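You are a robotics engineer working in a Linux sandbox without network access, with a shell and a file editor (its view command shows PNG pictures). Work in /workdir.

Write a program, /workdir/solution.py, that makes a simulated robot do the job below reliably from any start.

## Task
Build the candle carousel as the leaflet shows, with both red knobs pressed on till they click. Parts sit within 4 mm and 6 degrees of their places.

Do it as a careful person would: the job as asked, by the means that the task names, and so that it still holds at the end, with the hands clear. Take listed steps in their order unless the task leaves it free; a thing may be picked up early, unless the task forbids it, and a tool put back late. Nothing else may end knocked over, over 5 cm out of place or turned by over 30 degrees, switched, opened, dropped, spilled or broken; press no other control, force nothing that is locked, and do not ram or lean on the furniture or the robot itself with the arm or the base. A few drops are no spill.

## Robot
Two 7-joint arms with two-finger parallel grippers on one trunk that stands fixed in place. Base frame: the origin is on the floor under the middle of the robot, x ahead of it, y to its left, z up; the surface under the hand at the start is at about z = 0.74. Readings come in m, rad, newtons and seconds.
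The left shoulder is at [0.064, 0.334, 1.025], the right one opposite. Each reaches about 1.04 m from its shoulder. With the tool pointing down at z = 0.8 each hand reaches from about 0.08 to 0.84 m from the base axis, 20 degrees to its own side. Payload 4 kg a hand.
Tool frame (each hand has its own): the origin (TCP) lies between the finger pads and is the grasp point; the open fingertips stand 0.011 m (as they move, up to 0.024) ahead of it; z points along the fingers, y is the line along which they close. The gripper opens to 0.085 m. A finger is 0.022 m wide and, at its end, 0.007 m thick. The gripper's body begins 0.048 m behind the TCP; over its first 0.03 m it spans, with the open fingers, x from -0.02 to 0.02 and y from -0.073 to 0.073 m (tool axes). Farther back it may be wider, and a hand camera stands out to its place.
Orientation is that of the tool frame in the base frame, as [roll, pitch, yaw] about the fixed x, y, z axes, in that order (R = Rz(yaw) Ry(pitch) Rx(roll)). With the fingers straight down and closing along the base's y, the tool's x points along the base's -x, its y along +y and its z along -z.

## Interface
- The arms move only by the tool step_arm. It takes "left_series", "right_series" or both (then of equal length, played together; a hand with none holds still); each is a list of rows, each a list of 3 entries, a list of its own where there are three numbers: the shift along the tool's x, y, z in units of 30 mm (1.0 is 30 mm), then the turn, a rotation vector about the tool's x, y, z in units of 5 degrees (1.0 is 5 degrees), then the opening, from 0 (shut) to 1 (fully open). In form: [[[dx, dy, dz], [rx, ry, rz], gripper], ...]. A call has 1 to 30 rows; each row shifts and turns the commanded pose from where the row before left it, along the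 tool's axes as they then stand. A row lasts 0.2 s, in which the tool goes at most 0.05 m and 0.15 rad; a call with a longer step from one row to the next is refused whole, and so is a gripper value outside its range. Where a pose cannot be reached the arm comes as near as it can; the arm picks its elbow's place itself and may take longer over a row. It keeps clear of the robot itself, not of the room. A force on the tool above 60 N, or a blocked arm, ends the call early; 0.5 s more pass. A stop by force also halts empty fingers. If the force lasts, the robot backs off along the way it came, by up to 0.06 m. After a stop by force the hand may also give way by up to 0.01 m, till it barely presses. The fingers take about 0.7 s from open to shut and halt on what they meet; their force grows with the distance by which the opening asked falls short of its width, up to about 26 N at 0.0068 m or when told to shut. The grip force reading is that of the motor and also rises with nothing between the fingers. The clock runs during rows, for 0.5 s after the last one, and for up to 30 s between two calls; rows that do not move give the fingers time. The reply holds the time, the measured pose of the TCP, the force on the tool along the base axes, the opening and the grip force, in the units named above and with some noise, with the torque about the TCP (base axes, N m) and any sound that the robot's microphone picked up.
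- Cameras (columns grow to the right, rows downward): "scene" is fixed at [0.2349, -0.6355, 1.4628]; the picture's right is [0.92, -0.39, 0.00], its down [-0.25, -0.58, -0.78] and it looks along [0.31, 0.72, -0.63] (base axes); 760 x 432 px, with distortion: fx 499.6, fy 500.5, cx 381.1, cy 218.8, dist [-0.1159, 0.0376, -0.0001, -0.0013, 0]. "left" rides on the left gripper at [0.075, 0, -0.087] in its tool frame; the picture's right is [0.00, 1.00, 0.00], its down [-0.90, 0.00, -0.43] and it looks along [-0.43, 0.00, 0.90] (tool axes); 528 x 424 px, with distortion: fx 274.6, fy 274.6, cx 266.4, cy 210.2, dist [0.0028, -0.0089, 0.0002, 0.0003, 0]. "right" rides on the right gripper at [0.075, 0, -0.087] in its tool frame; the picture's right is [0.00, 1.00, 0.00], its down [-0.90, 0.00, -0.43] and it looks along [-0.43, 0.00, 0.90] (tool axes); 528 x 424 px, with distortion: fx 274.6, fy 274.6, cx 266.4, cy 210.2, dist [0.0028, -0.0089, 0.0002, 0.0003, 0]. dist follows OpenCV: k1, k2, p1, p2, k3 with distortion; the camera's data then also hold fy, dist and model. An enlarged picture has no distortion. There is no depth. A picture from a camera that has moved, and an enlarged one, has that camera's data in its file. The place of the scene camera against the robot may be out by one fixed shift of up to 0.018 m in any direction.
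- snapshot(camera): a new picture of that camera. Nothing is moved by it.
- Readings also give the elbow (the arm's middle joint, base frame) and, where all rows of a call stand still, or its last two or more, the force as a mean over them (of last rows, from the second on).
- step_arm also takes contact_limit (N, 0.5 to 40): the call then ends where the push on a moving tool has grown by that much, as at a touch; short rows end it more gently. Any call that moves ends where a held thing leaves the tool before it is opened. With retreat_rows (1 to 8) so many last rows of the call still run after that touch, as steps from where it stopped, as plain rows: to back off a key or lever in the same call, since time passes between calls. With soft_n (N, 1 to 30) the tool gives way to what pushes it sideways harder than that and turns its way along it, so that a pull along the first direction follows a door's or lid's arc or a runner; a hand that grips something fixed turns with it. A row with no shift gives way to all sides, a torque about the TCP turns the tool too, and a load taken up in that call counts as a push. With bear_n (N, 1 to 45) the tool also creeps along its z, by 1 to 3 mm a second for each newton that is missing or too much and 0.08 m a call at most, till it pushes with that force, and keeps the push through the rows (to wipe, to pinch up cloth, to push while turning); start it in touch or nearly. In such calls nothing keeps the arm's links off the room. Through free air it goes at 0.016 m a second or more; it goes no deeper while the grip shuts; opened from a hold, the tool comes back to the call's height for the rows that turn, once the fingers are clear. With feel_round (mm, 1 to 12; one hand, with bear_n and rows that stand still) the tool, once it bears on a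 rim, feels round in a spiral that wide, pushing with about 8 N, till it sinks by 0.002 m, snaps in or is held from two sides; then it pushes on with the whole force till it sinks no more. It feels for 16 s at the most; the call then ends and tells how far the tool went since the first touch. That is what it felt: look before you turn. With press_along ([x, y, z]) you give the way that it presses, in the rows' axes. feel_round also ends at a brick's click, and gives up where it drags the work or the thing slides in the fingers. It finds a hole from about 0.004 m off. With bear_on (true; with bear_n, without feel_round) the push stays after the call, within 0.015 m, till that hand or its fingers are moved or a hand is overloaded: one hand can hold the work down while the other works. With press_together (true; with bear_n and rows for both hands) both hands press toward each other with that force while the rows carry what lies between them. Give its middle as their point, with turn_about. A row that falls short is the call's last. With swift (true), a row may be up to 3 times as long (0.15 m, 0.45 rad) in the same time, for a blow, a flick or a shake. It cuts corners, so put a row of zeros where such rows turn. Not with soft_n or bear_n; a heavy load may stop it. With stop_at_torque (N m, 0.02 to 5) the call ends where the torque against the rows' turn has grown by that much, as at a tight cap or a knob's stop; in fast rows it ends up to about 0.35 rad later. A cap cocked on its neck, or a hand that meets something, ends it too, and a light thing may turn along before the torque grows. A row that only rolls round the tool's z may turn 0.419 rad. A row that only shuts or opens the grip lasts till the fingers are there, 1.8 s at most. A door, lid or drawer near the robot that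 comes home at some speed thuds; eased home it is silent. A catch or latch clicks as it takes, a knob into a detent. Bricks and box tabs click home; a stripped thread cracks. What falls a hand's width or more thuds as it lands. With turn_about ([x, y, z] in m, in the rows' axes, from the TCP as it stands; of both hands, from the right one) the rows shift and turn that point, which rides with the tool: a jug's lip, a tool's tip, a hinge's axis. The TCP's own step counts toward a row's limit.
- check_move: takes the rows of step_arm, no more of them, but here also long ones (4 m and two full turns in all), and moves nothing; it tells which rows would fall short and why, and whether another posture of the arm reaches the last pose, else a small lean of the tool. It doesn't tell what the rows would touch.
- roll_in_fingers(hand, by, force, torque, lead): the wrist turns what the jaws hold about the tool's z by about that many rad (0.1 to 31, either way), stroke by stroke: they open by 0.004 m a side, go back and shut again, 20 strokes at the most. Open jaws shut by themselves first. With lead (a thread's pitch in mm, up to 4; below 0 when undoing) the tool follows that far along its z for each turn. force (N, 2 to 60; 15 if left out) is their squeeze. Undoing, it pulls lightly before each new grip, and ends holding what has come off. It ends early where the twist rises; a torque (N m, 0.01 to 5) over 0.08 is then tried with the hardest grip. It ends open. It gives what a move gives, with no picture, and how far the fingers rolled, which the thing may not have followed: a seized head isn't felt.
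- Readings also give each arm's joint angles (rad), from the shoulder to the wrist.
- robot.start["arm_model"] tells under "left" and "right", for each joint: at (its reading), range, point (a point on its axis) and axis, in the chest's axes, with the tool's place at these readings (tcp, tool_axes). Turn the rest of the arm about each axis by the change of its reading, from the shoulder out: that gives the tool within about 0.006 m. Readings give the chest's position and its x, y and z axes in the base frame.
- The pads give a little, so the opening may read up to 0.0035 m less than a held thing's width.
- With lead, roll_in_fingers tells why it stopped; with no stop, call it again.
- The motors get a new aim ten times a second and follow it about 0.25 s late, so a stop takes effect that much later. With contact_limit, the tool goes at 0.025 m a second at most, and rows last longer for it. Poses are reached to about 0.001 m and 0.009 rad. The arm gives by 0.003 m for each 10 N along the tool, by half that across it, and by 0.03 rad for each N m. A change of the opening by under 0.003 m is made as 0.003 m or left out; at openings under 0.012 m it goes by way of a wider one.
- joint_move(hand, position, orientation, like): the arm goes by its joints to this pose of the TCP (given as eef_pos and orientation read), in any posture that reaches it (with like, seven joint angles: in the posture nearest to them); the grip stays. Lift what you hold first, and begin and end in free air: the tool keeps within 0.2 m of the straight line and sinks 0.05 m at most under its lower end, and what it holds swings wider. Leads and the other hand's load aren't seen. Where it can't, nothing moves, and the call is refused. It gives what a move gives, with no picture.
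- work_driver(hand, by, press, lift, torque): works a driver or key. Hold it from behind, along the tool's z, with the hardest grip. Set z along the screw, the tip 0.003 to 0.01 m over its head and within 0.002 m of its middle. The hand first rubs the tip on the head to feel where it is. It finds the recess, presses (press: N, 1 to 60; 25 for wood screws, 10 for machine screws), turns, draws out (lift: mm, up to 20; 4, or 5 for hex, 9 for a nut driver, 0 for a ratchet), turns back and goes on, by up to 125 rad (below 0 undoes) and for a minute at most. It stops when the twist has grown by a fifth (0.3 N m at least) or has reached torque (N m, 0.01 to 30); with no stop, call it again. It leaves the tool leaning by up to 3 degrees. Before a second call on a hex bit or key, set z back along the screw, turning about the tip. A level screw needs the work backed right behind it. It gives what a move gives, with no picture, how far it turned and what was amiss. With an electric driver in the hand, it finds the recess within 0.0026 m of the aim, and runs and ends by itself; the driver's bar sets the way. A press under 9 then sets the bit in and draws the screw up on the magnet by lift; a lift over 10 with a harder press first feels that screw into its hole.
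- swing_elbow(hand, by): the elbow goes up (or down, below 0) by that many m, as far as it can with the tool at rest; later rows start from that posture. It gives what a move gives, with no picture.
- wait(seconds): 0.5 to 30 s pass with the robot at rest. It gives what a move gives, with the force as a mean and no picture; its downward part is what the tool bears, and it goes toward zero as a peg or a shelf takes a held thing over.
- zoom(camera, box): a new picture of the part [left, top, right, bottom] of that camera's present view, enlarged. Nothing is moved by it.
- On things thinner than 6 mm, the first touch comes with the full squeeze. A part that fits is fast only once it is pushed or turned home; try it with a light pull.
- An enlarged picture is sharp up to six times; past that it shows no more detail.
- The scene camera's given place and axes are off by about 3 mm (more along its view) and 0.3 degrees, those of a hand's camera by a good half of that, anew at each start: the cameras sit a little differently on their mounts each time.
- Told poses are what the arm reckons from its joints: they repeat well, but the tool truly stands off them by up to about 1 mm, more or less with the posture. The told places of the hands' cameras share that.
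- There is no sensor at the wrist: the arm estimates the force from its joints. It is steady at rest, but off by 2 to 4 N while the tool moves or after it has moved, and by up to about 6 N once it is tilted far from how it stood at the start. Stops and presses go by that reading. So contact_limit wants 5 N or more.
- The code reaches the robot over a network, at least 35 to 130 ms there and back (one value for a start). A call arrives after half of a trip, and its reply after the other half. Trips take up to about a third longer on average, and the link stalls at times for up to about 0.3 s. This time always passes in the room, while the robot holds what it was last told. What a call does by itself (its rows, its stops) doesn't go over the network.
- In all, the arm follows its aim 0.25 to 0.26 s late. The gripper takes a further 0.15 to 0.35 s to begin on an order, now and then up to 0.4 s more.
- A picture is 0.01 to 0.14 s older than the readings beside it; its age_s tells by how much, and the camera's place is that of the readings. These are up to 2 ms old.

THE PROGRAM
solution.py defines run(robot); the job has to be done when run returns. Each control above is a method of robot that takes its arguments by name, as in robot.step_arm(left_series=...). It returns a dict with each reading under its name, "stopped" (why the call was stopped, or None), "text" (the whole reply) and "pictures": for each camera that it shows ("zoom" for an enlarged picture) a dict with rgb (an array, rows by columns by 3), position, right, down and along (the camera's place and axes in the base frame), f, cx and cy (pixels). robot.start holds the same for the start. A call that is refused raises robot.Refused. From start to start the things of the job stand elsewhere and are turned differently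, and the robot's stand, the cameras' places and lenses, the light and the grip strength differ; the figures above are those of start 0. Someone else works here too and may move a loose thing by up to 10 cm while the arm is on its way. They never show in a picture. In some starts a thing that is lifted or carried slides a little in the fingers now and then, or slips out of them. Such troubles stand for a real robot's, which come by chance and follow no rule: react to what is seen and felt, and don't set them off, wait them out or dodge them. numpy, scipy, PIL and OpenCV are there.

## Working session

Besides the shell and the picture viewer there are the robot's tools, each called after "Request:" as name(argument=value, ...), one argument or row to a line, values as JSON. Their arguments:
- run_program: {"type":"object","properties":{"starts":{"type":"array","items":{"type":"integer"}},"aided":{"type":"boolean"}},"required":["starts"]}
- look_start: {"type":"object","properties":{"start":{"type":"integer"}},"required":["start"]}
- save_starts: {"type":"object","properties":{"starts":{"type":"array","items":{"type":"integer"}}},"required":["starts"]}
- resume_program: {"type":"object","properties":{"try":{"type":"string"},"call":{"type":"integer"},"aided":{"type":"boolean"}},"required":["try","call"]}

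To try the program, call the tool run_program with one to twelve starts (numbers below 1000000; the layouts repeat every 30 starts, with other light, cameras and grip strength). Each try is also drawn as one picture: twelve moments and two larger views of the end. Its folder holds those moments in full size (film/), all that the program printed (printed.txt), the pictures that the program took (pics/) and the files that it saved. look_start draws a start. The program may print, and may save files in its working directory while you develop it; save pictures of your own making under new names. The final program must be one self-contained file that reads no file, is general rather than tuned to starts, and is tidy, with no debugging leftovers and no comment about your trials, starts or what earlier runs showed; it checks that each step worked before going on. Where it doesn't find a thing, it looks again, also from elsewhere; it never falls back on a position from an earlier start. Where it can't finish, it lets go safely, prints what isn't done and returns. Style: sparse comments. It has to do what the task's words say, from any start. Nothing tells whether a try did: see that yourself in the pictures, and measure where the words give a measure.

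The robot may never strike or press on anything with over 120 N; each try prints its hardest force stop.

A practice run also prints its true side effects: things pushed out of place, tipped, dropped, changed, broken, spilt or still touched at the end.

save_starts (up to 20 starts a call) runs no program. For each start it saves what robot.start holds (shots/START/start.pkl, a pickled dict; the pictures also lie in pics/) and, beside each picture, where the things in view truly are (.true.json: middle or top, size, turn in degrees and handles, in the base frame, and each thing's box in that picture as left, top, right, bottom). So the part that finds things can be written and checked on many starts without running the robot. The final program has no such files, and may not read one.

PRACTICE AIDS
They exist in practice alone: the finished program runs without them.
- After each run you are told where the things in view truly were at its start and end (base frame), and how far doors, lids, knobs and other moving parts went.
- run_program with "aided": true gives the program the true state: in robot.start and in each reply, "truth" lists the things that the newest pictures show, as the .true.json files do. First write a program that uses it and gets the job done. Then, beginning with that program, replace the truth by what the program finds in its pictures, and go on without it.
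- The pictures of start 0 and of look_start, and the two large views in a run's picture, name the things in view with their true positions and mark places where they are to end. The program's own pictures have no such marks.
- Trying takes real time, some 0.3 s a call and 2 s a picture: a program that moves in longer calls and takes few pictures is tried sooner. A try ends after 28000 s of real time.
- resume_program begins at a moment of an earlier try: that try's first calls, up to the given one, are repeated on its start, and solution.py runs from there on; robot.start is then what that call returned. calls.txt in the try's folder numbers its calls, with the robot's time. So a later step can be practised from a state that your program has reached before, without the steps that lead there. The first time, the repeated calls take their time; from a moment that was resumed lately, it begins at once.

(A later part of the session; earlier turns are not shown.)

View /workdir/runs/036_start109/film.png

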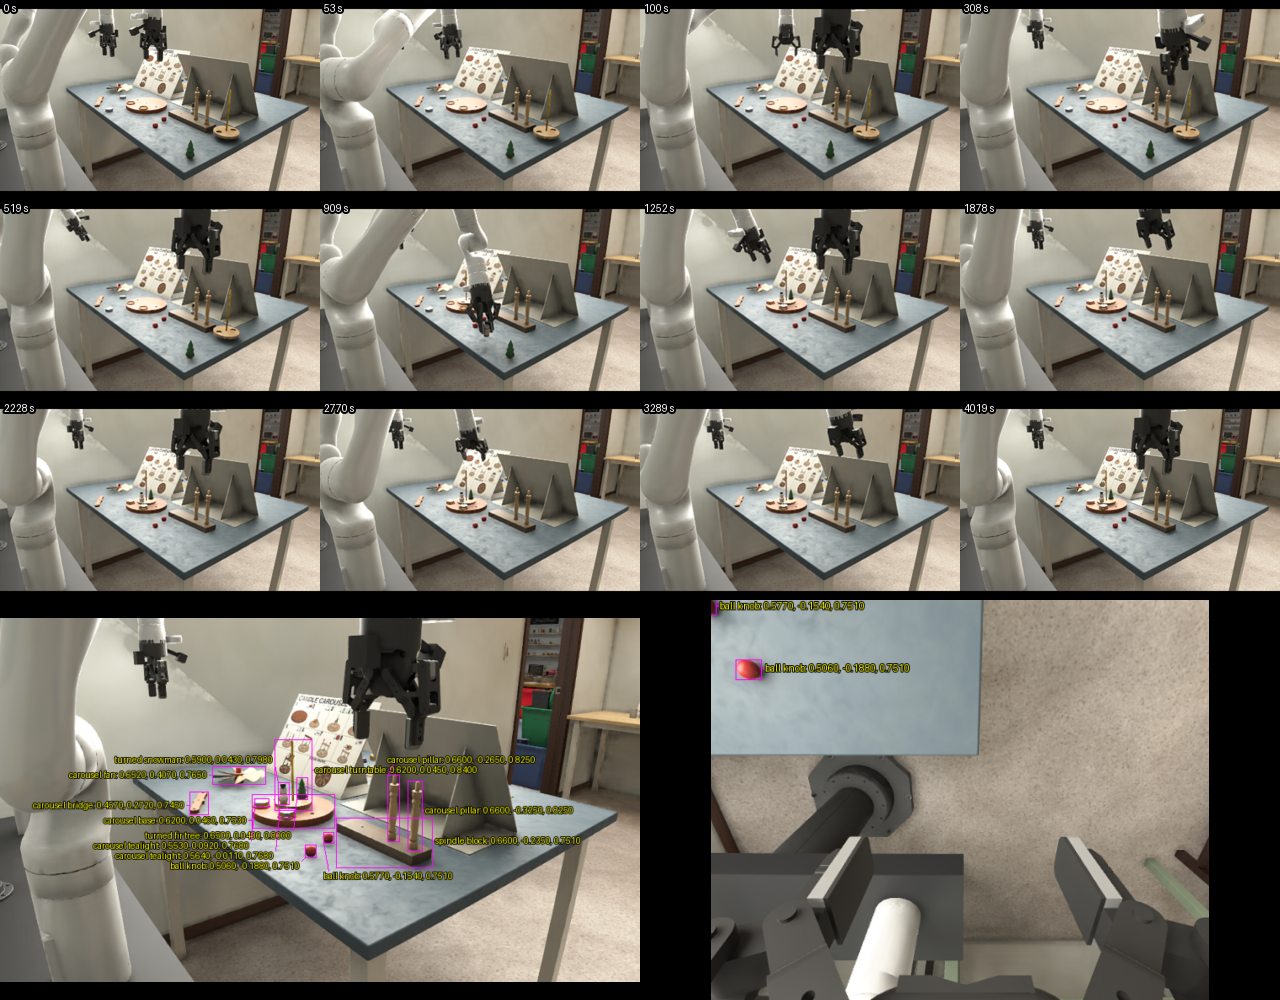

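```bash
cd /workdir; cat src/e_find.py
```

```text
# ---------------------------------------------------------------- finding the parts

ROUND = (TREE, SNOWMAN, TEALIGHT, PILLAR, KNOB)
FLAT, SEATED = (5, 5, 0.001, 0.001, 0.001, 3), (0.7, 0.7, 0.7, 0.3, 0.3, 2)
LEANING, ASKEW = (5, 5, 4, 2, 2, 5), (3, 3, 3, 7, 7, 5)
FALLEN, TUMBLED = (5, 5, 1.5, 4, 4, 6), (4, 4, 4, 8, 8, 8)
LYING = {TURNTABLE: 107, TREE: 103, SNOWMAN: 90, TEALIGHT: 90, PILLAR: 90, KNOB: 90}
BLOCK_HOLES = {TURNTABLE: (-0.06, 0.06), PILLAR: (-0.09, -0.03, 0.03, 0.09)}
SURE, WICK = 0.27, 0.1
SURE_FROM_AFAR = {SNOWMAN: 0.35, TEALIGHT: 0.4, BLOCK: 0.36}


def resting(shape, lean, azimuth):
    """A pose of the shape over the origin in which it touches the table."""
    R = rot_z(azimuth) @ rot_y(lean)
    return frame((TABLE - (shape.edges[:, :3] @ R[2]).min()) * UP, R)


def surest(*findings):
    return max(findings, key=lambda finding: finding[1])


def rests(shape):
    """The poses in which a shape may be laid out."""
    def ring(lean, count, span=360):
        return [resting(shape, lean * DEG, a * DEG) for a in np.arange(count) * span / count]
    if shape in (BRIDGE, BLOCK):
        return ring(0, 30, 180)
    if shape is TURNTABLE:
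        return ring(0, 1) + ring(21, 8) + [frame((TABLE - 0.02) * UP)]
    return ring(0, 8, 45) if shape is FAN else ring(0, 1)


def unclaimed(view, things):
    """Which pixels show none of the things. Those that others can lie on claim only the pixels of their own hue."""
    free, hue = np.ones(view.rgb.shape[:2], bool), np.float32(view.logs[..., 0])
    for thing in things:
        uv, size = view.project(thing.points)
        shown = ((uv > -20) & (uv < np.array(free.shape[::-1]) + 20)).all(1)
        mask = np.zeros(free.shape, np.uint8)
        for centre, radius in zip(np.rint(uv[shown]).astype(int).tolist(), np.ceil(3.5 * MM / size[shown]).tolist()):
            cv2.circle(mask, centre, int(radius), 1, -1)
        if thing.shape in (BASE, BLOCK, TURNTABLE) and mask.any():
            mask &= abs(hue - np.median(hue[mask > 0])) < 0.17
        free &= mask == 0
    return free


def outline_score(things, views, others, spread):
    scores = [np.zeros(1)]
    for view in views:
        P, normal = view.edges_of(things, others)
        if len(P):
            offset, merit = view.match(P, normal, spread)
            scores.append(merit * np.exp(-0.5 * (offset / spread) ** 2))
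    return np.concatenate(scores).mean()


def best_spin(things, views, others, period, step):
    """The turn about the first thing's axis that lays the group's holes and outline best on those in the views."""
    tries = [motion(things[0].pose, a * np.eye(6)[5]) for a in np.arange(0, period, step)]
    return max(tries, key=lambda D: outline_score([thing.moved(D) for thing in things], views, others, 2 * MM))


def with_spindle(turntable, views):
    """The turntable leant about its disc till its spindle lies on a thin rod in the views."""
    def rod_score(root, top):
        P = root[..., None, :] + (top - root)[:, None] * np.linspace(0.15, 0.97, 16)[:, None]
        total, count = 0, 8
        for view in views:
            side = 6 * MM * unit(np.cross((top - root)[:, None], view.camera[:3, 3] - P))
            left, middle, right = (view.sample(view.logs, P + k * side) for k in (-1, 0, 1))
            contrast = np.minimum(*(abs(middle - flank).sum(-1) for flank in (left, right)))
            shown = view.sample(view.clear, P)
            total, count = total + (shown * contrast / (contrast + 0.3)).sum(1), count + shown.sum(1)
        return total / count

    root, axis, length = turntable.at(DISC_TOP), turntable.pose[:3, 2], SPINDLE_TOP - DISC_TOP
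    square = np.mgrid[-1:1:65j, -1:1:65j, 0:1].reshape(3, -1).T
    tops = root + length * unit(UP + 0.65 * square) @ swing(UP, UP if axis[2] > 0.5 else axis).T
    top = tops[rod_score(root, tops).argmax()]
    R = swing(axis, top - root)
    return Thing(TURNTABLE, turned(turntable.pose, R, root))


def with_nose(snowman, view, others):
    """The snowman turned till its nose, along its -y, lies on the warmest spot round it in a view from above."""
    spins = np.arange(0, 360, 2) * DEG
    radii = np.array([11, 11.5, 12, 12.5]) * MM
    P = apply(snowman.pose, [np.outer(radii, level(a - math.pi / 2)) + NOSE * UP for a in spins])
    warmth = view.sample(view.logs, P).mean(1) @ [1, 0, -1]
    glow = (warmth - np.maximum(np.roll(warmth, 8), np.roll(warmth, -8))) * view.sees(P[:, -1], others)
    if glow.max() < 0.12:
        raise Trouble("the snowman's nose is not seen")
    off = wrap(spins - spins[glow.argmax()])
    spin = spins[glow.argmax()] + np.average(off, weights=np.maximum(glow - glow.max() / 3, 0) * (abs(off) < 16 * DEG))
    return Thing(SNOWMAN, snowman.pose @ frame(R=rot_z(spin)))


def unspun(found, before):
    """A fitted thing without the spin that a round outline cannot show."""
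    if found.shape in ROUND:
        R = before.pose[:3, :3]
        return Thing(found.shape, frame(found.pose[:3, 3], swing(R[:, 2], found.pose[:3, 2]) @ R))
    return found


def settle(thing, views, others, give=None):
    """Fits a loose thing, leaving it the freedom that its way of resting allows."""
    upright = thing.pose[2, 2] > 0.9999 and thing.shape is not TURNTABLE
    give = give or (FLAT if upright else LEANING if thing.pose[2, 2] > 0.7 else FALLEN)
    D, support = align([thing], views, give, frame(thing.middle), others)
    return unspun(thing.moved(D), thing), support


def recheck(thing, views, others, give=None, enough=0.65):
    """Fits a thing as it should rest, or askew where that is clearly better."""
    found, support = settle(thing, views, others, give)
    if support < enough and thing.pose[2, 3] > TABLE + 3 * MM:
        askew, more = settle(thing, views, others, ASKEW)
        if more > support + 0.06:
            return askew, more
    return found, support


def with_lean(knob, views, others):
    """The knob, much alike from all sides, turned till its silhouettes and its dark hole match the views."""
    middle = settle(knob, views, others, TUMBLED)[0].middle
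    turns = np.array([np.eye(3)] + [rot_z(a * DEG) @ rot_y(lean * DEG)
                                    for lean in range(55, 181, 5) for a in range(0, 360, 5)])
    radius, height = KNOB.bands[:, 2], KNOB.bands[:, 3] - KNOB.middle
    spokes, steps, misfit = Shape.spokes(6, 1), np.arange(0, 18, 0.1) * MM, np.zeros(len(turns))
    for view in views:
        sight = unit(middle - view.camera[:3, 3])
        out = spokes @ swing(UP, sight).T
        red = view.sample(view.colours[..., RED], middle + out[:, None] * steps[:, None])
        rim = out * steps[np.cumsum(red - 0.5, axis=1).argmax(1), None]
        seen = view.sees(middle + 1.1 * rim, others)
        if seen.mean() > 0.7:
            along = (turns[:, :, 2] @ out[seen].T)[..., None]
            expected = (radius * np.sqrt(np.maximum(1 - along ** 2, 0)) + height * along).max(-1)
            excess, shifts = (rim[seen] @ out[seen].T).max(0) - expected, spokes[seen] + UP
            misfit += np.minimum(abs(excess - excess @ shifts @ np.linalg.pinv(shifts)), MM).mean(1)
            hole = view.sample(view.rgb[..., 0], middle - KNOB.middle * turns[..., 2])
            skin = view.sample(view.rgb[..., 0], middle + 0.8 * rim)
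            misfit += 0.3 * MM * (turns[..., 2] @ sight > 0.7) * (hole / (np.median(skin) + 1) - 0.6)
    R = turns[misfit.argmin()]
    give = (3, 3, 3, 2, 2, 2) if misfit.argmin() else (3, 3, 3, 0.001, 0.001, 3)
    return settle(Thing(KNOB, frame(middle - KNOB.middle * R[:, 2], R)), views, others, give)[0]


def with_wick(tealight, views, others):
    """The tealight, whose tin looks much like its wax, turned over if the views put the wick on its other face."""
    patch, height, vote = np.mgrid[-4:4:33j, -4:4:33j, 0:1].reshape(3, -1).T * MM, TEALIGHT.middle * UP, 0.0
    for view in views:
        facing = tealight.pose[:3, 2] @ unit(view.camera[:3, 3] - tealight.middle)
        P = apply(tealight.pose, patch + (facing > 0) * height)
        if abs(facing) > 0.25 and view.sees(P, others).all():
            light = view.sample(view.logs[..., 1], P)
            vote += facing * np.sign(np.median(light) - light.min() - WICK)
    return tealight if vote >= 0 else settle(tealight.upended(height / 2), views, others)[0]


def apart(a, b):
    return norm(a.middle - b.middle)


def coincides(thing, others):
    return any(other.shape is thing.shape and apart(thing, other) < 0.012 for other in others)


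def oriented(thing, views, others):
    """A thing found by its colour, turned the way that its finer features show."""
    if thing.shape is TURNTABLE:
        thing = with_spindle(thing, views)
        return thing.moved(best_spin([thing], views, others, math.pi, 12 * DEG))
    if thing.shape is BASE:
        thing = settle(thing, views, others)[0]
        return thing.moved(best_spin([thing], views, others, 2 * math.pi, 5 * DEG))
    if thing.shape is BRIDGE and thing.pose[2, 2] < 0:
        return thing.upended(BRIDGE_TOP / 2 * UP)
    return thing


class Search:
    """Looks for a shape on the table, which lies between two corners, among other things whose places are known."""

    def __init__(self, shape, views, others, corners, ruled_out):
        self.shape, self.views, self.others, self.corners, self.ruled_out = shape, views, others, corners, ruled_out
        self.free = [unclaimed(view, others) for view in views]

    def on_table(self, P, inset=0.0):
        return ((P[..., :2] - inset > self.corners[0]) & (P[..., :2] + inset < self.corners[1])).all(-1)

    def likeness(self, poses):
        """For each pose, how well the colours on and around the shape agree with the views."""
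        shape = self.shape
        skin = shape.skin[np.random.default_rng(0).permutation(len(shape.skin))[:260]]
        turns, colour = poses[:, :3, :3].transpose(0, 2, 1), skin[:, 6].astype(int)
        sums = np.zeros((2, 2, len(poses)))
        for view, free in zip(self.views, self.free):
            near = (view.sample(view.clear, poses[:, :3] @ [0, 0, shape.middle, 1]) > 0) | (len(poses) == 1)
            P, N = skin[:, :3] @ turns[near] + poses[near, None, :3, 3], skin[:, 3:6] @ turns[near]
            facing = (N * unit(view.camera[:3, 3] - P)).sum(-1)
            for side, Q, weight in ((0, P, (colour != ANY) * np.maximum(facing - 0.2, 0)),
                                    (1, P + 5 * MM * N, 1.0 * (abs(facing) < 0.45))):
                use = weight.any(0)
                v, u = view.pixels(Q[:, use])
                value = 1 - view.colours[v, u, shape.colour] if side else view.colours[v, u, colour[use]]
                weight = weight[:, use] * view.clear[v, u]
                value = np.where(free[v, u], value, 0.5 * value + 0.35 * side)
                sums[side][:, near] += [(weight * value).sum(1), weight.sum(1)]
        on, around = (sums[:, 0] + [[0], [1]]) / (sums[:, 1] + 2)
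        return on * (0.6 + 0.4 * around)

    def votes(self, colours, P, masks, doubt):
        """For each point, the share of the views in which it shows one of the colours within the mask."""
        tinted = sum(view.sample(view.clear * mask * np.float32(view.colours[..., colours]).max(-1), P)
                     for view, mask in zip(self.views, masks))
        return tinted / (sum(view.sample(view.clear, P) for view in self.views) + doubt)

    def likeliest(self, candidates, give=None):
        """Fits the best of the (score, pose) candidates; returns the surest of them and how sure it is (0 to 1)."""
        best, tried = (None, 0.0), []
        for score, T in sorted(candidates, key=lambda candidate: -candidate[0]):
            thing = Thing(self.shape, T)
            if score < max(best[1], SURE) or (best[1] > 0.6 and not give) or len(tried) == 12:
                break
            if not any(apart(thing, other) < 0.015 and angle(T[:3, 2], other.pose[:3, 2]) < 0.2 for other in tried):
                tried.append(thing)
                found, support = settle(oriented(thing, self.views, self.others), self.views, self.others, give)
                sure = support * self.likeness(found.pose[None])[0] * self.on_table(found.middle)
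                if sure > best[1] and not coincides(found, self.others + self.ruled_out):
                    best = found, sure
        return best

    def grid(self, step, centre, reach):
        low = np.maximum(self.corners[0] + 0.015, centre[:2] - reach)
        high = np.minimum(self.corners[1], centre[:2] + reach)
        return np.mgrid[low[0]:high[0]:step, low[1]:high[1]:step, 0:1].T[0]

    def laid_out(self, centre=UP, reach=math.inf):
        """The likeliest place of the shape as it is laid out, and how sure that is."""
        shape, seeds = self.shape, {}
        grid = self.grid(7 * MM if shape in (BASE, BLOCK) else 4 * MM, centre, reach).reshape(-1, 3)
        candidates = [(1.0, frame(apply(block.pose, [x, 0, BLOCK_TOP - SOCKET])))
                      for block in self.others if block.shape is BLOCK for x in BLOCK_HOLES.get(shape, ())]
        for T in rests(shape):
            core = apply(T, shape.middle * UP)
            height = round(core[2], 3)
            if height not in seeds:
                seeds[height] = grid[self.votes(shape.colours, grid + height * UP, self.free, 0.3) > 0.3]
            poses = np.tile(T, (len(seeds[height]), 1, 1))
            poses[:, :2, 3] += (seeds[height] - core)[:, :2]
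            scores = self.likeness(poses)
            for _ in range(min(10, len(poses))):
                T = poses[scores.argmax()]
                candidates.append((scores.max(), T))
                scores[np.linalg.norm(poses[:, :3, 3] - T[:3, 3], axis=1) < 0.015] = 0
        return self.likeliest(candidates)

    def tumble(self, seeds, weight):
        """Scores and poses, turned any way, in which the shape covers some of the seeds and matches the colours."""
        shape, random = self.shape, np.random.default_rng(0)
        skin = random.choice(shape.skin[shape.skin[:, 6] == shape.colour, :3], 1500)
        turns = Rotation.from_quat(random.normal(size=(1500, 4)))
        middles = random.choice(seeds, 1500, p=weight / weight.sum()) + turns.apply(shape.middle * UP - skin)
        for scale in (1, 0.7, 0.5, 0.35, 0.25, 0.15, 0.1):
            poses = np.tile(np.eye(4), (len(middles), 1, 1))
            poses[:, :3, :3], poses[:, :3, 3] = turns.as_matrix(), middles - turns.apply(shape.middle * UP)
            sunk = TABLE - poses[:, 2, 3] - (poses[:, 2, :3] @ shape.edges[::7, :3].T).min(1)
            scores = self.likeness(poses) * expit((6 * MM - sunk) / (2 * MM))
            order = np.argsort(-scores)
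            # The best pose of each direction is kept, so that a good one is not crowded out by its mirror image.
            best = order[np.sort(np.unique((poses[order, :3, 2] * 1.3).round(), axis=0, return_index=True)[1])[:12]]
            parents, spread = np.tile(best, 40), scale * (np.arange(40 * len(best)) >= len(best))[:, None]
            middles = middles[parents] + 9 * MM * spread * random.normal(size=(len(parents), 3))
            turns = Rotation.from_rotvec(20 * DEG * spread * random.normal(size=(len(parents), 3))) * turns[parents]
        return list(zip(scores[best], poses[best]))

    def fallen(self, centre, reach, rounds):
        """The likeliest place of the shape if it fell any way, also onto other things, and how sure that is."""
        seeds = self.grid(6 * MM, centre, reach)[:, :, None] + np.outer(TABLE + np.arange(6, 180, 6) * MM, UP)
        props = cKDTree(np.vstack([other.points for other in self.others]))
        nearest = props.query(seeds, distance_upper_bound=0.025)[0]
        propped = (nearest < 1) | (seeds[..., 2] < TABLE + 0.035)
        masks = [free & self.on_table(view.ground, 0.012) for view, free in zip(self.views, self.free)]
        weight = propped * self.votes([self.shape.colour], seeds, masks, 1.0) ** 3 + 1e-9
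        for thing in (other for other in self.ruled_out if other.shape is self.shape):
            weight[np.linalg.norm(seeds - thing.middle, axis=-1) < 0.03] = 1e-9
        best = None, 0.0
        for _ in range(rounds):
            spot = seeds.reshape(-1, 3)[uniform_filter(weight, 3).argmax()]
            near = np.linalg.norm(seeds - spot, axis=-1) < 0.02 + self.shape.middle
            best = surest(best, self.likeliest(self.tumble(seeds[near], weight[near])[:6], TUMBLED))
            weight[near] = 1e-9
            if best[1] > 0.5:
                break
        return best

    def anyhow(self, lead=None):
        """The likeliest place of the shape in any pose, all over the table or close to a lead."""
        near = (lead.middle, 0.06) if lead else (UP, math.inf)
        laid, tumbled = self.laid_out(*near), self.fallen(*near, 2 if lead else 4)
        for thing in filter(None, (lead, tumbled[0])):
            either_way = [(1.0, thing.pose), (1.0, thing.upended(self.shape.middle * UP).pose)]
            tumbled = surest(tumbled, self.likeliest(either_way, TUMBLED))
        return tumbled if tumbled[1] > laid[1] + 0.05 else laid
```

```bash
cd /workdir; cat src/g_place.py
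```

```text
# ---------------------------------------------------------------- the workplace

KIT = (FAN, BLOCK, TURNTABLE, PILLAR, PILLAR, BRIDGE, TEALIGHT, TEALIGHT, SNOWMAN, TREE, KNOB, KNOB)
TABLE_FRONT, TABLE_WIDTH, NEAREST_EDGE, CRUISE = 0.385, 1.2, 0.45, 1.0
FLOOR, UNSEEN = Thing(Shape("table", 0), np.eye(4)), frame([0, 0, -1])


def surround(point, radius):
    return point + radius * np.vstack([np.eye(3), -np.eye(3)])


class Workplace:
    """Knows where the things are, keeps that up to date and moves the hands among them."""

    def __init__(self, robot):
        self.arms = [Arm(robot, name) for name in SIDE]
        self.loose, self.built, self.fast, self.ruled_out = [], [], [], []
        self.turntable, self.edge, self.bound_for = None, NEAREST_EDGE, {}

    @property
    def base(self):
        return self.built[0]

    def others(self, *things):
        return [thing for thing in self.built + self.loose if thing not in things]

    def parts(self, shape):
        return [thing for thing in self.loose if thing.shape is shape]

    def riders(self):
        """The turntable and what stands on it."""
        disc = self.turntable.at(DISC_TOP)
        return [self.turntable] + [thing for thing in self.others(self.turntable)
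                                   if norm(thing.middle - disc) < 0.055 and thing.middle[2] > disc[2]]

    def room(self, *without):
        return Room(self.others(*without), self.edge)

    def parking(self, arm):
        return frame([0.43, off_wall(PARKING_Y * SIDE[arm.name], self.edge), 1.03], pointing(math.pi, 0))

    def ready(self):
        """Brings the elbows up and the hands to their parking places."""
        for arm in self.arms:
            high = frame([max(arm.pose[0, 3], 0.48), arm.pose[1, 3], 1.04], arm.pose[:3, :3])
            arm.glide([high] + [arm.rolled(high, -arm.joints[6] * share) for share in (0.25, 0.5)])
            arm.raise_elbow()
            arm.glide(arm.sweep(arm.commanded, self.parking(arm)))

    def park(self, arm):
        if max(gap(arm.commanded, self.parking(arm))) > 0.03:
            self.straighten(arm)
            self.drive(arm, self.parking(arm))

    def straighten(self, arm):
        """Restores a posture that has gone astray, high above the table."""
        if arm.astray():
            T = frame([0.45, off_wall(arm.shoulder[1], self.edge - 0.12), 1.08], pointing(math.pi, 0))
            with suppress(Trouble):
                self.drive(arm, T)
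            if arm.pose[2, 3] > 1.04:
                arm.take_posture(T)

    def drive(self, arm, goal, part=None):
        load = None if part is None else apply(inverse(arm.pose), part.points[::3])
        legs = self.room(part).route(arm, goal, CRUISE if part is None else arm.commanded[2, 3], load)
        for leg, tolerance in zip(legs, ([0.03, 0.2], [0.015, 0.1], [0.006, 0.05])):
            if any(max(gap(arm.commanded, T)) > MM for T in leg):
                arm.move(leg, step=0.04 if part is None else 0.03)
            if (np.array(gap(arm.pose, leg[-1])) > tolerance).any():
                raise Trouble(f"the {arm.name} hand falls short of its place")

    def travel(self, arm, goal, part=None):
        self.park(self.arms[1 - self.arms.index(arm)])
        if part is None:
            self.straighten(arm)
        self.drive(arm, goal, part)

    def overview(self, x=0.53, tilt=-10 * DEG, places=(0.42, 0.14)):
        views = []
        for arm in sorted(self.arms, key=lambda a: -gap(a.commanded, self.parking(a))[0]):
            arm.opening = FULL_OPENING
            for y in places:
                T = frame([x, off_wall(y * SIDE[arm.name], self.edge), 1.07], pointing(math.pi, tilt))
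                self.travel(arm, arm.within_reach(T))
                views += [arm.tile((left, 0), (left + 0.625, 0.625)) for left in (0, 0.375)]
        return views

    def read_table(self, views):
        """Takes the table's colour in each camera and finds its left edge, where the wall stands."""
        grid = np.mgrid[0.42:0.75:0.01, -0.33:0.9:0.005, TABLE:1].transpose(1, 2, 3, 0)[:, :, 0]
        inner = grid[grid[..., 1] < NEAREST_EDGE]
        for arm in self.arms:
            tones = [view.sample(view.logs, inner[view.sees(inner)]) for view in views if view.arm is arm]
            arm.table_colour = np.median(np.vstack(tones), axis=0)
        shown = sum(view.sample(view.clear, grid).sum(0) for view in views)
        bare = sum(view.sample(view.clear * view.colours[..., BARE], grid).sum(0) for view in views)
        self.edge = grid[0, bare > 0.5 * shown + 1, 1].max(initial=NEAREST_EDGE)

    def search(self, shape, views, others):
        corners = np.array([[TABLE_FRONT, self.edge - TABLE_WIDTH], [LEAFLETS_X - 0.01, self.edge]])
        return Search(shape, views, others, corners, self.ruled_out)

    def spot(self, shape, views, others, *near):
        found, sure = self.search(shape, views, others).laid_out(*near)
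        return found if sure > SURE_FROM_AFAR.get(shape, SURE) else None

    def hunt(self, shape, views, others):
        """Follows a few leads to a part that may have fallen, and checks each from close by."""
        best = None, SURE
        for _ in range(3):
            lead = self.search(shape, views, others).anyhow()[0]
            if lead is None:
                break
            best = surest(best, self.search(shape, views + self.circle(lead), others).anyhow(lead))
            if best[1] > 0.36:
                break
            self.ruled_out.append(lead)
        return best[0]

    def first_survey(self):
        """Finds the wall from the middle of the table, then the base, checks the cameras on it and finds the parts."""
        self.read_table(self.overview(places=(0.14,)))
        views = self.overview()
        self.read_table(views)
        base = self.spot(BASE, views, [])
        if base is None:
            views += self.overview(0.6, 0.0, (0.3, 0.0))
            base = self.spot(BASE, views, [])
        if base is None:
            raise Trouble("the base is not seen")
        self.built, self.loose = [base], []
        for arm in self.arms[::-1]:
            base.pose = calibrate(arm, self.circle(base, arm), base)
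        self.loose = [Thing(shape, UNSEEN) for shape in KIT]
        self.turntable = self.parts(TURNTABLE)[0]
        self.find_loose(views, False)

    def circle(self, thing, arm=None):
        """Pictures of a thing from all round."""
        middle, views = thing.middle, []
        arm = arm or min(self.arms, key=lambda a: norm(a.shoulder - middle))
        arm.opening, ahead = FULL_OPENING, heading(middle - arm.shoulder)
        stations = [(180, -25, 0.33), (100, 5, 0.29), (40, 25, 0.34), (-40, 25, 0.34), (-100, 5, 0.29)]
        for azimuth, tilt, distance in [(180, 10, 0.29)] * (thing.shape is KNOB) + stations:
            T = arm.viewpoint(middle, distance, ahead + SIDE[arm.name] * azimuth * DEG, tilt * DEG)
            with suppress(Trouble):
                self.travel(arm, arm.within_reach(shifted(T, max(0, CRUISE - T[2, 3]) * UP)))
                views.append(arm.picture(np.vstack([thing.points, surround(middle, 0.055)])))
        return views

    def survey(self):
        """Looks over the table and round the carousel, and finds again whatever has moved."""
        views = self.overview()
        if self.track(views, self.loose) < 0.4:
            base = self.spot(BASE, views, [])
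            if base is None:
                raise Lost("the base is not seen")
            self.shift(self.built, base.pose @ inverse(self.base.pose))
        close = self.circle(self.base)
        self.track(close, self.loose)
        if self.turntable in self.built:
            riders = [thing for thing in self.riders() if thing in self.built]
            self.shift(riders, best_spin(riders, close, self.others(*riders), 2 * math.pi, 6 * DEG))
            self.read_spin(close)
        views += close
        self.find_loose(views, True)
        for part in self.built[1:]:
            if part not in self.fast and recheck(part, close, self.others(part), SEATED)[1] < 0.5:
                found = self.hunt(part.shape, views, self.others(part))
                if found and apart(found, part) > 6 * MM:
                    part.pose = found.pose
                    self.loosen(part)

    def loosen(self, part):
        self.built.remove(part)
        self.loose.append(part)

    def find_loose(self, views, after_mishap):
        """Finds the loose things, taking further views while one is missing. One that slipped may be in its seat."""
        missing = []
        for thing in self.loose:
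            if thing in self.bound_for:
                found, support = settle(Thing(thing.shape, self.bound_for.pop(thing)), views, self.others(thing))
            else:
                found, support = recheck(thing, views, self.others(thing))
            if support > 0.65 and not coincides(found, self.others(thing)):
                thing.pose = found.pose
            else:
                missing.append(thing)
        for further in (None, (0.6, 0.0, (0.3, 0.0)), (0.45, -30 * DEG, (0.5, 0.25))):
            if further and any(thing.shape is not BLOCK for thing in missing):
                views += self.overview(*further)
            for thing in list(missing):
                find = self.hunt if (after_mishap or further) and thing.shape is not BLOCK else self.spot
                found = find(thing.shape, views, self.others(*missing))
                if found:
                    thing.pose = found.pose
                    missing.remove(thing)
        for thing in missing:
            thing.pose = UNSEEN
        self.ruled_out = []

    @staticmethod
    def shift(things, D):
        for thing in things:
            thing.pose = D @ thing.pose

    def track(self, views, others):
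        """Fits all that is built to the views; returns the share of its outline that they bear out."""
        self.shift(self.built, frame((TABLE - self.base.pose[2, 3]) * UP))
        fits = [fit(self.built, views, (3, 3, 1, 0.001, 0.001, 2), others=others, spread=2.5 * MM)]
        if fits[0][1] < 0.7:
            fits.append(align(self.built, views, (7, 7, 1, 0.001, 0.001, 4), self.base.pose, others))
        D, support = surest(*fits)
        if support > 0.4:
            self.shift(self.built, D)
        return support

    def read_spin(self, views):
        """Fits the turn of the seated turntable to the views; returns how well they bear it out."""
        riders = self.riders()
        D, support = fit(riders, views, (1, 1, 1, 0.001, 0.001, 8), others=self.others(*riders), spread=3 * MM)
        if support > 0.4:
            self.shift(riders, turned(np.eye(4), rot_z(heading(D[:3, 0])), self.turntable.at(0)))
        return support

    def look_down(self, thing, point, height):
        """A picture of a thing from straight above one of its points."""
        room, options = self.room(), []
        for arm in self.arms:
            for R in (pointing(azimuth, tilt * DEG) for azimuth in AZIMUTHS[::2] for tilt in (-25, -10, 5)):
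                T = frame(point + height * UP - R @ CAMERA_MOUNT[:3, 3], R)
                effort, roll = strain(arm, T)
                if effort < math.inf:
                    options.append((effort + room.crowding(arm, T, FULL_OPENING) + 0.05 * abs(roll - arm.joints[6])
                                    + gap(arm.commanded, T)[0], arm, T))
        arm, T = cheapest(options, f"the {thing.shape.name} cannot be seen from above")
        arm.opening = FULL_OPENING
        self.travel(arm, T)
        return self.confirm(arm, thing)

    def confirm(self, arm, thing, give=None):
        """Checks in a close picture that a thing is where it was thought to be, and corrects its pose."""
        view = arm.picture(np.vstack([thing.points, surround(thing.middle, 0.035)]))
        found, support = recheck(thing, [view], self.others(thing), give, 0.9 if give else 0.6)
        if support < 0.6 or coincides(found, self.others(thing)):
            near = thing in self.loose and self.look_round(arm, thing)
            raise (Trouble if near else Lost)(f"the {thing.shape.name} is not where it was expected")
        thing.pose = found.pose
        return view

    def look_round(self, arm, thing):
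        """Draws back and looks for a thing near the place where it was missed; returns whether it is found."""
        spot = np.append(thing.middle[:2], TABLE)
        T = arm.viewpoint(spot, 0.38, heading(-arm.commanded[:3, 0]), -10 * DEG)
        arm.opening = FULL_OPENING
        self.travel(arm, arm.within_reach(shifted(T, min(0, 1.08 - T[2, 3]) * UP)))
        view = arm.picture(surround(spot, 0.16))
        found = self.spot(thing.shape, [view], self.others(thing), spot, 0.12)
        thing.pose = found.pose if found else UNSEEN
        return found is not None
```

```bash
cd /workdir; cat dev/hooks.py; cat lg.sh; ls runs/036_start109/pics | wc -l; ls runs/036_start109/pics | head -12; awk '{print $4}' runs/036_start109/calls.txt | sort | uniq -c; sed -n 1,140p runs/036_start109/calls.txt | awk '{printf "%s:%s:%s ", $1,int($2),substr($4,1,4)}'
```

```text
# ======== development hooks
import builtins, pickle, time, traceback
_log = open("log.txt", "w")
np.set_printoptions(precision=1, suppress=True, linewidth=220)
G = dict(clock=0.0, truth=[], calls=0, B=None, text="")
KEEP = []
NAMES = {'carousel base': BASE, 'carousel turntable': TURNTABLE, 'turned fir tree': TREE, 'turned snowman': SNOWMAN, 'carousel pillar': PILLAR,
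         'carousel bridge': BRIDGE, 'carousel fan': FAN, 'carousel tealight': TEALIGHT, 'ball knob': KNOB, 'spindle block': BLOCK}
def log(*a): builtins.print("%6.1f #%d" % (G["clock"], G["calls"]), *a, file=_log, flush=True)
def print(*a): log("PRINT", *a); builtins.print(*a)
class Spy:
    def __init__(s, r): s.r = r; s.start = r.start; s.Refused = r.Refused
    def __getattr__(s, n):
        f = getattr(s.r, n)
        def call(**k):
            fake = False
            if n == "step_arm" and G.get("drop") is not None:
                key = G["droparm"].name + "_series"
                if key in k:
                    rows = k[key]
                    if G["drop"] < len(rows):
                        wide = (G["droparm"].width + 0.012) / 0.085
                        k[key] = [[r[0], r[1], r[2] if i < G["drop"] else wide] for i, r in enumerate(rows[:G["drop"] + 3])]
                        k[key] = (k[key] + [[[0, 0, 0], [0, 0, 0], wide]] * 4)[:30]; fake = True; G["drop"] = None
                    else: G["drop"] -= len(rows)
            rep = f(**k)
            if fake: rep = dict(rep, text=rep["text"] + "\nFAKE left the tool", stopped="fake drop")
            G["calls"] += 1; G["clock"] = rep.get("clock", G["clock"]); G["rep"] = rep
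            if n == "zoom": G["truth"] = rep.get("truth") or []
            extra = [l for l in rep["text"].split("\n") if not l.startswith(("clock", "left_", "right_", "chest", "stops so far", "stopped in")) and "joints allow" not in l] if n != "zoom" else []
            if rep.get("stopped") or any(l.strip() for l in extra): log("   reply", n, (rep.get("stopped") or "")[:75], "|", " / ".join(extra)[:400])
            return rep
        return call
def vs_truth(t):
    mid = t.at(t.shape.edges[:, 2].max() / 2)
    c = [x for x in G["truth"] if NAMES.get(x["name"]) is t.shape]
    if not c: return ""
    x = min(c, key=lambda x: norm(mid - x["centre"]))
    return "truth d%s tilt %.1f/%d yaw %.0f/%.0f" % ((mid - x["centre"]) * 1000, angle(t.pose[:3, 2], UP) / DEG, x["tilt"], heading(t.pose[:3, 0]) / DEG, x["yaw"])
_picture = Arm.tile
def picture(self, low, high):
    v = _picture(self, low, high); B = G["B"]
    fr = sys._getframe(1)
    while fr.f_code.co_name in ("picture", "<listcomp>"): fr = fr.f_back
    v.k = dict(pic=dict(rgb=cv2.imencode(".png", v.rgb)[1], f=v.f, centre=v.centre, told=v.told), hand=self.name, pose=self.pose, width=self.width, n=G["calls"],
               clock=G["clock"], truth=G["truth"], tag=fr.f_code.co_name, arm=self)
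    KEEP.append(v.k); G["view"] = v; note(v)
    return v
def note(v):
    B = G["B"]; a = v.arm
    v.k.update(cal=(a.camera_error, a.offset, a.table_colour), held=a.held and (B.built + B.loose).index(a.held),
               nbuilt=len(B.built), things=[(t.shape.name, t.pose) for t in B.built + B.loose])
import sys
Arm.tile = picture
def wrapm(cls, name, after=None, before=None):
    f = getattr(cls, name)
    def g(self, *a, **k):
        st = before(self, *a, **k) if before else None
        try: r = f(self, *a, **k)
        except Trouble as e:
            log("   !", name, e, G["sups"][:8] if name in ("confirm", "measure") else ""); raise
        if after: after(self, r, st, *a, **k)
        return r
    setattr(cls, name, g)
_fit = fit
def fit(*a, **k):
    D, s = _fit(*a, **k); G.setdefault("sups", []).append(round(float(s), 2)); return D, s
wrapm(Search, "anyhow", lambda s, r, st, lead=None: log("  locate", s.shape.name, len(s.views), "sure %.2f" % r[1], r[0] and (r[0].middle * 1000, vs_truth(r[0]))))
_plan = plan
def plan(arms, part, *a, **k):
    t0 = time.process_time(); m = _plan(arms, part, *a, **k)
    log("plan", part.shape.name, m and "%s tilt %.0f cost %.2f goal %d" % (m.arm.name, math.asin(-m.hold.pose[2, 0]) / DEG, m.cost, m.goal) + ' w%.0f' % (m.hold.width * 1000), "cpu %.1f" % (time.process_time() - t0))
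    return m
def b_confirm(s, arm, thing, *a): G["sups"] = []; return thing.pose
def a_confirm(s, r, st, arm, thing, *a):
    note(r); m = thing.shape.middle * UP
    log("  confirm", thing.shape.name, G["sups"][-1], "moved", (thing.at(thing.shape.middle) - apply(st, m)) * 1000, "%.1f deg" % (gap(st, thing.pose)[1] / DEG), vs_truth(thing))
wrapm(Workplace, "confirm", a_confirm, b_confirm)
def b_measure(s, arm, carrier, seat): G["sups"] = []; return arm.hold, carrier.pose
def a_measure(s, r, st, arm, carrier, seat):
    note(G["view"]); p = arm.held; h = GRIPS[p.shape].height * UP
    seat = carrier.pose @ inverse(st[1]) @ seat
    log("  measure", p.shape.name, G["sups"], "in hand", (apply(arm.hold, h) - apply(st[0], h)) * 1000, rotvec(arm.hold[:3, :3] @ st[0][:3, :3].T) / DEG,
        "carrier", (carrier.pose - st[1])[:3, 3] * 1000, "%.1f" % (wrap(heading(carrier.pose[:3, 0]) - heading(st[1][:3, 0])) / DEG),
        "off seat", (p.pose - seat)[:3, 3] * 1000, vs_truth(p), "| carrier", vs_truth(carrier) if carrier is not FLOOR else "")
wrapm(Handler, "measure", a_measure, b_measure)
def a_survey(s, r, st, *a):
    for t in s.built + s.loose: log("  survey", t.shape.name, t.pose[:3, 3] * 1000, "tilt %.0f" % (angle(t.pose[:3, 2], UP) / DEG))
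    log("  SURVEY changed:", [(t.shape.name, "MISSING" if t.pose[2, 3] < 0 else "%s %.0f" % (t.pose[:3, 3] * 1000, angle(t.pose[:3, 2], UP) / DEG)) for t in s.built + s.loose if t.pose[2, 3] < 0 or (st[t][2, 3] > 0 and gap(st[t], t.pose)[0] > 0.004)], "views", len(KEEP))
wrapm(Workplace, "survey", a_survey, lambda s, *a: {t: t.pose for t in s.built + s.loose})
_recheck = recheck
def recheck(thing, views, others, give=None, *a):
    r = _recheck(thing, views, others, give, *a)
    if len(views) > 1 and thing not in G["B"].built + G["B"].loose and thing.pose[2, 3] > 0.745 and sys._getframe(1).f_code.co_name == "find_loose" and not any(thing.pose is t.pose for t in G["B"].loose): log("  SEATCHECK", thing.shape.name, "%.2f" % r[1], vs_truth(r[0]))
    if give is SEATED and len(views) > 1: log("  built check", thing.shape.name, "%.2f" % r[1], (r[0].middle - thing.middle) * 1000)
    return r
_with_lean = with_lean
def with_lean(*a):
    r = _with_lean(*a); log("  LEAN", vs_truth(r)); return r
_with_wick = with_wick
def with_wick(*a):
    r = _with_wick(*a); log("  WICK", vs_truth(r)); return r
wrapm(Workplace, "read_spin", lambda s, r, st, v: log("  read_spin %.2f" % r, vs_truth(s.turntable)))
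wrapm(Workplace, "straighten", lambda s, r, st, arm: log("STRAIGHTENED", arm.name, st[1], arm.joints) if st[0] else None, lambda s, arm: (arm.astray(), arm.joints))
def a_cal(s, r, st):
    a_survey(s, r, {t: UNSEEN for t in s.built + s.loose})
    for a in s.arms: log("  cal", a.name, a.camera_error[:3, 3] * 1000, rotvec(a.camera_error[:3, :3]) * 1000, a.offset * 1000)
wrapm(Workplace, "first_survey", a_cal)
wrapm(Arm, "creep", lambda s, r, st, T, *a, **k: log("  creep", r, "off", (s.pose - T)[:3, 3] * 1000, "dF", s.force - st), lambda s, *a, **k: s.force)
wrapm(Arm, "jaws", lambda s, r, st, o: log("  jaws %.1f -> %.1f" % (o * 1000, s.width * 1000), "grip %.1f" % G["rep"].get(s.name + "_grasp_force", 0), "dF", s.force - st), lambda s, *a, **k: s.force)
wrapm(Arm, "press", lambda s, r, st: log("  press", s.clicked, (s.pose - st)[:3, 3] * 1000, s.force, "trace", G.pop("trace")), lambda s: (G.update(trace=[], t0=s.pose), s.pose)[1])
wrapm(Arm, "read", lambda s, r, st, rep: G["trace"].append("%s %.0fN" % ((s.pose - G["t0"])[:3, 3] * 1000, s.force[2])) if "trace" in G else None)
wrapm(Workplace, "drive", lambda s, r, st, arm, goal, part=None: log("  drive", arm.name, goal[:3, 3] * 1000, "err", (arm.pose - goal)[:3, 3] * 1000, "%.1f deg" % (gap(arm.pose, goal)[1] / DEG), "dq7 %.2f" % (arm.joints[6] - arm.slack(goal)[1])) if VERBOSE else None)
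wrapm(Builder, "accept", lambda s, r, st, part, *a: log("SEATED", part.shape.name) if r else None)
def b_seat(s, part, move, carrier, local):
    G["aim"] = carrier.pose @ local
    if part.shape.name in DROPS and part not in G.setdefault("dropped", []):
        G["dropped"].append(part); G["next_drop"] = True
wrapm(Builder, "seat", None, b_seat)
def a_grasp(s, r, st, arm, part, hold):
    if G.pop("next_drop", None):
        rng = np.random.default_rng(int(abs(arm.pose[0, 3]) * 1e7)); G["droparm"] = arm
        if rng.random() < NEAR: G["near"] = max(0.001, rng.uniform(-0.03, 0.11))
        else: G["drop"] = int(rng.integers(5, 30))
def b_play(arm, poses, *a, **k):
    if G.get("near") and arm.held:
        seat = G["aim"] @ inverse(arm.hold)
        close = [i for i, T in enumerate(poses) if norm((T - seat)[:2, 3]) < G["near"] and (G["near"] > 0.002 or T[2, 3] - seat[2, 3] < GRIPS[arm.held.shape].entry + 0.023)]
        if close: log("DROP near %.0f mm, height %.0f" % (G["near"] * 1000, (poses[close[0]] - seat)[2, 3] * 1000)); G["drop"] = close[0]; G["near"] = None
wrapm(Arm, "play", None, b_play)
NEAR = 0.3
wrapm(Handler, "grasp", a_grasp)
wrapm(Handler, "lower", lambda *a: G.update(drop=None, near=None))
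wrapm(Handler, "relay", lambda s, r, st, part, *a, **k: log("RELAY", part.shape.name, r))
wrapm(Handler, "slide_block", lambda s, r, st, part: log("SLIDE", r))
DROPS = []
ALL = [("pillar", "knob"), ("turntable", "knob"), ("snowman", "tealight", "bridge"), ("tree", "pillar", "fan")]
SETS = [("bridge", "knob"), ("turntable", "fan"), ("snowman", "tealight"), ("tree", "pillar"), ("knob", "fan"), ("turntable", "bridge")]
wrapm(Workplace, "look_round", lambda s, r, st, arm, t: (note(G["view"]), log("  look_round", r, t.shape.name, t.pose[:3, 3] * 1000, vs_truth(t))))
wrapm(Builder, "spin", lambda s, r, st, yaw: log("SPUN %.0f" % (yaw / DEG), vs_truth(s.riders()[0])))
_with_nose = with_nose
def with_nose(*a):
    t = _with_nose(*a); log("  nose", vs_truth(t)); return t
_init = Workplace.__init__
def init(self, robot): _init(self, robot); G["B"] = self
Workplace.__init__ = init
VERBOSE = False
_run = run
def run(robot):
    if SETS:
        DROPS.extend(SETS[int(robot.start["pictures"]["scene"]["rgb"].sum()) % len(SETS)]); log("DROPS", DROPS)
    try: _run(Spy(robot))
    except Exception: log(traceback.format_exc()); builtins.print("CRASH", traceback.format_exc()[-300:])
    for k in KEEP:
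        a = k.pop("arm")
        if k["tag"] in ("overview", "circle"): k["cal"] = (a.camera_error, a.offset, a.table_colour)
    pickle.dump(KEEP, open("keep.pkl", "wb"))
    import resource; log("END cpu %.0f" % time.process_time(), "rss", resource.getrusage(0).ru_maxrss // 1024)
#!/bin/bash
# lg.sh RUN [from-call] [to-call]
grep -v "joints allow" runs/$1/log.txt | grep -v "| stops so far: [0-9]*$" | grep -v "survey " | sed 's/np.float64(\([0-9.]*\))/\1/g; s/| carrier truth.*//; s/  */ /g' | awk -v a=${2:-0} -v b=${3:-99999} '{n=substr($2,2)+0; if ($2 !~ /^#/ || (n>=a && n<=b)) print}' | cut -c1-${W:-210}
868
000_left.json
000_left.png
000_right.json
000_right.png
000_scene.json
000_scene.png
011_zoom.json
011_zoom.png
012_zoom.json
012_zoom.png
017_zoom.json
017_zoom.png
      5 joint_move
    874 step_arm
      2 swing_elbow
    431 zoom
1:3:step 2:4:swin 3:8:step 4:12:step 5:12:swin 6:17:step 7:20:step 8:20:step 9:21:zoom 10:21:zoom 11:24:step 12:26:step 13:27:step 14:27:zoom 15:27:zoom 16:30:step 17:30:zoom 18:30:zoom 19:33:step 20:33:zoom 21:33:zoom 22:36:step 23:37:step 24:38:step 25:38:zoom 26:38:zoom 27:41:step 28:42:step 29:42:zoom 30:42:zoom 31:47:step 32:48:step 33:48:zoom 34:51:step 35:52:step 36:52:zoom 37:55:step 38:56:step 39:56:zoom 40:63:step 41:66:step 42:67:step 43:67:zoom 44:70:step 45:70:zoom 46:71:step 47:75:step 48:78:step 49:78:zoom 50:82:step 51:83:step 52:83:zoom 53:86:step 54:86:zoom 55:93:step 56:96:step 57:96:step 58:97:zoom 59:99:step 60:100:zoom 61:132:step 62:133:step 63:133:zoom 64:133:zoom 65:136:step 66:137:step 67:137:zoom 68:137:zoom 69:141:step 70:142:step 71:144:step 72:144:zoom 73:144:zoom 74:147:step 75:148:step 76:148:zoom 77:148:zoom 78:181:step 79:182:step 80:182:zoom 81:185:step 82:185:zoom 83:188:step 84:188:zoom 85:195:step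 86:198:step 87:199:step 88:199:zoom 89:202:step 90:203:step 91:203:zoom 92:236:step 93:236:zoom 94:240:step 95:241:step 96:241:zoom 97:244:step 98:244:step 99:245:zoom 100:251:step 101:254:step 102:254:zoom 103:257:step 104:258:step 105:258:zoom 106:291:step 107:292:step 108:292:zoom 109:296:step 110:297:step 111:297:zoom 112:300:step 113:301:step 114:301:zoom 115:307:step 116:310:step 117:310:zoom 118:313:step 119:314:step 120:314:zoom 121:348:step 122:349:step 123:352:step 124:352:zoom 125:356:step 126:357:step 127:357:zoom 128:360:step 129:360:zoom 130:366:step 131:369:step 132:369:zoom 133:372:step 134:372:zoom 135:406:step 136:407:step 137:407:zoom 138:410:step 139:410:zoom 140:413:step 
```

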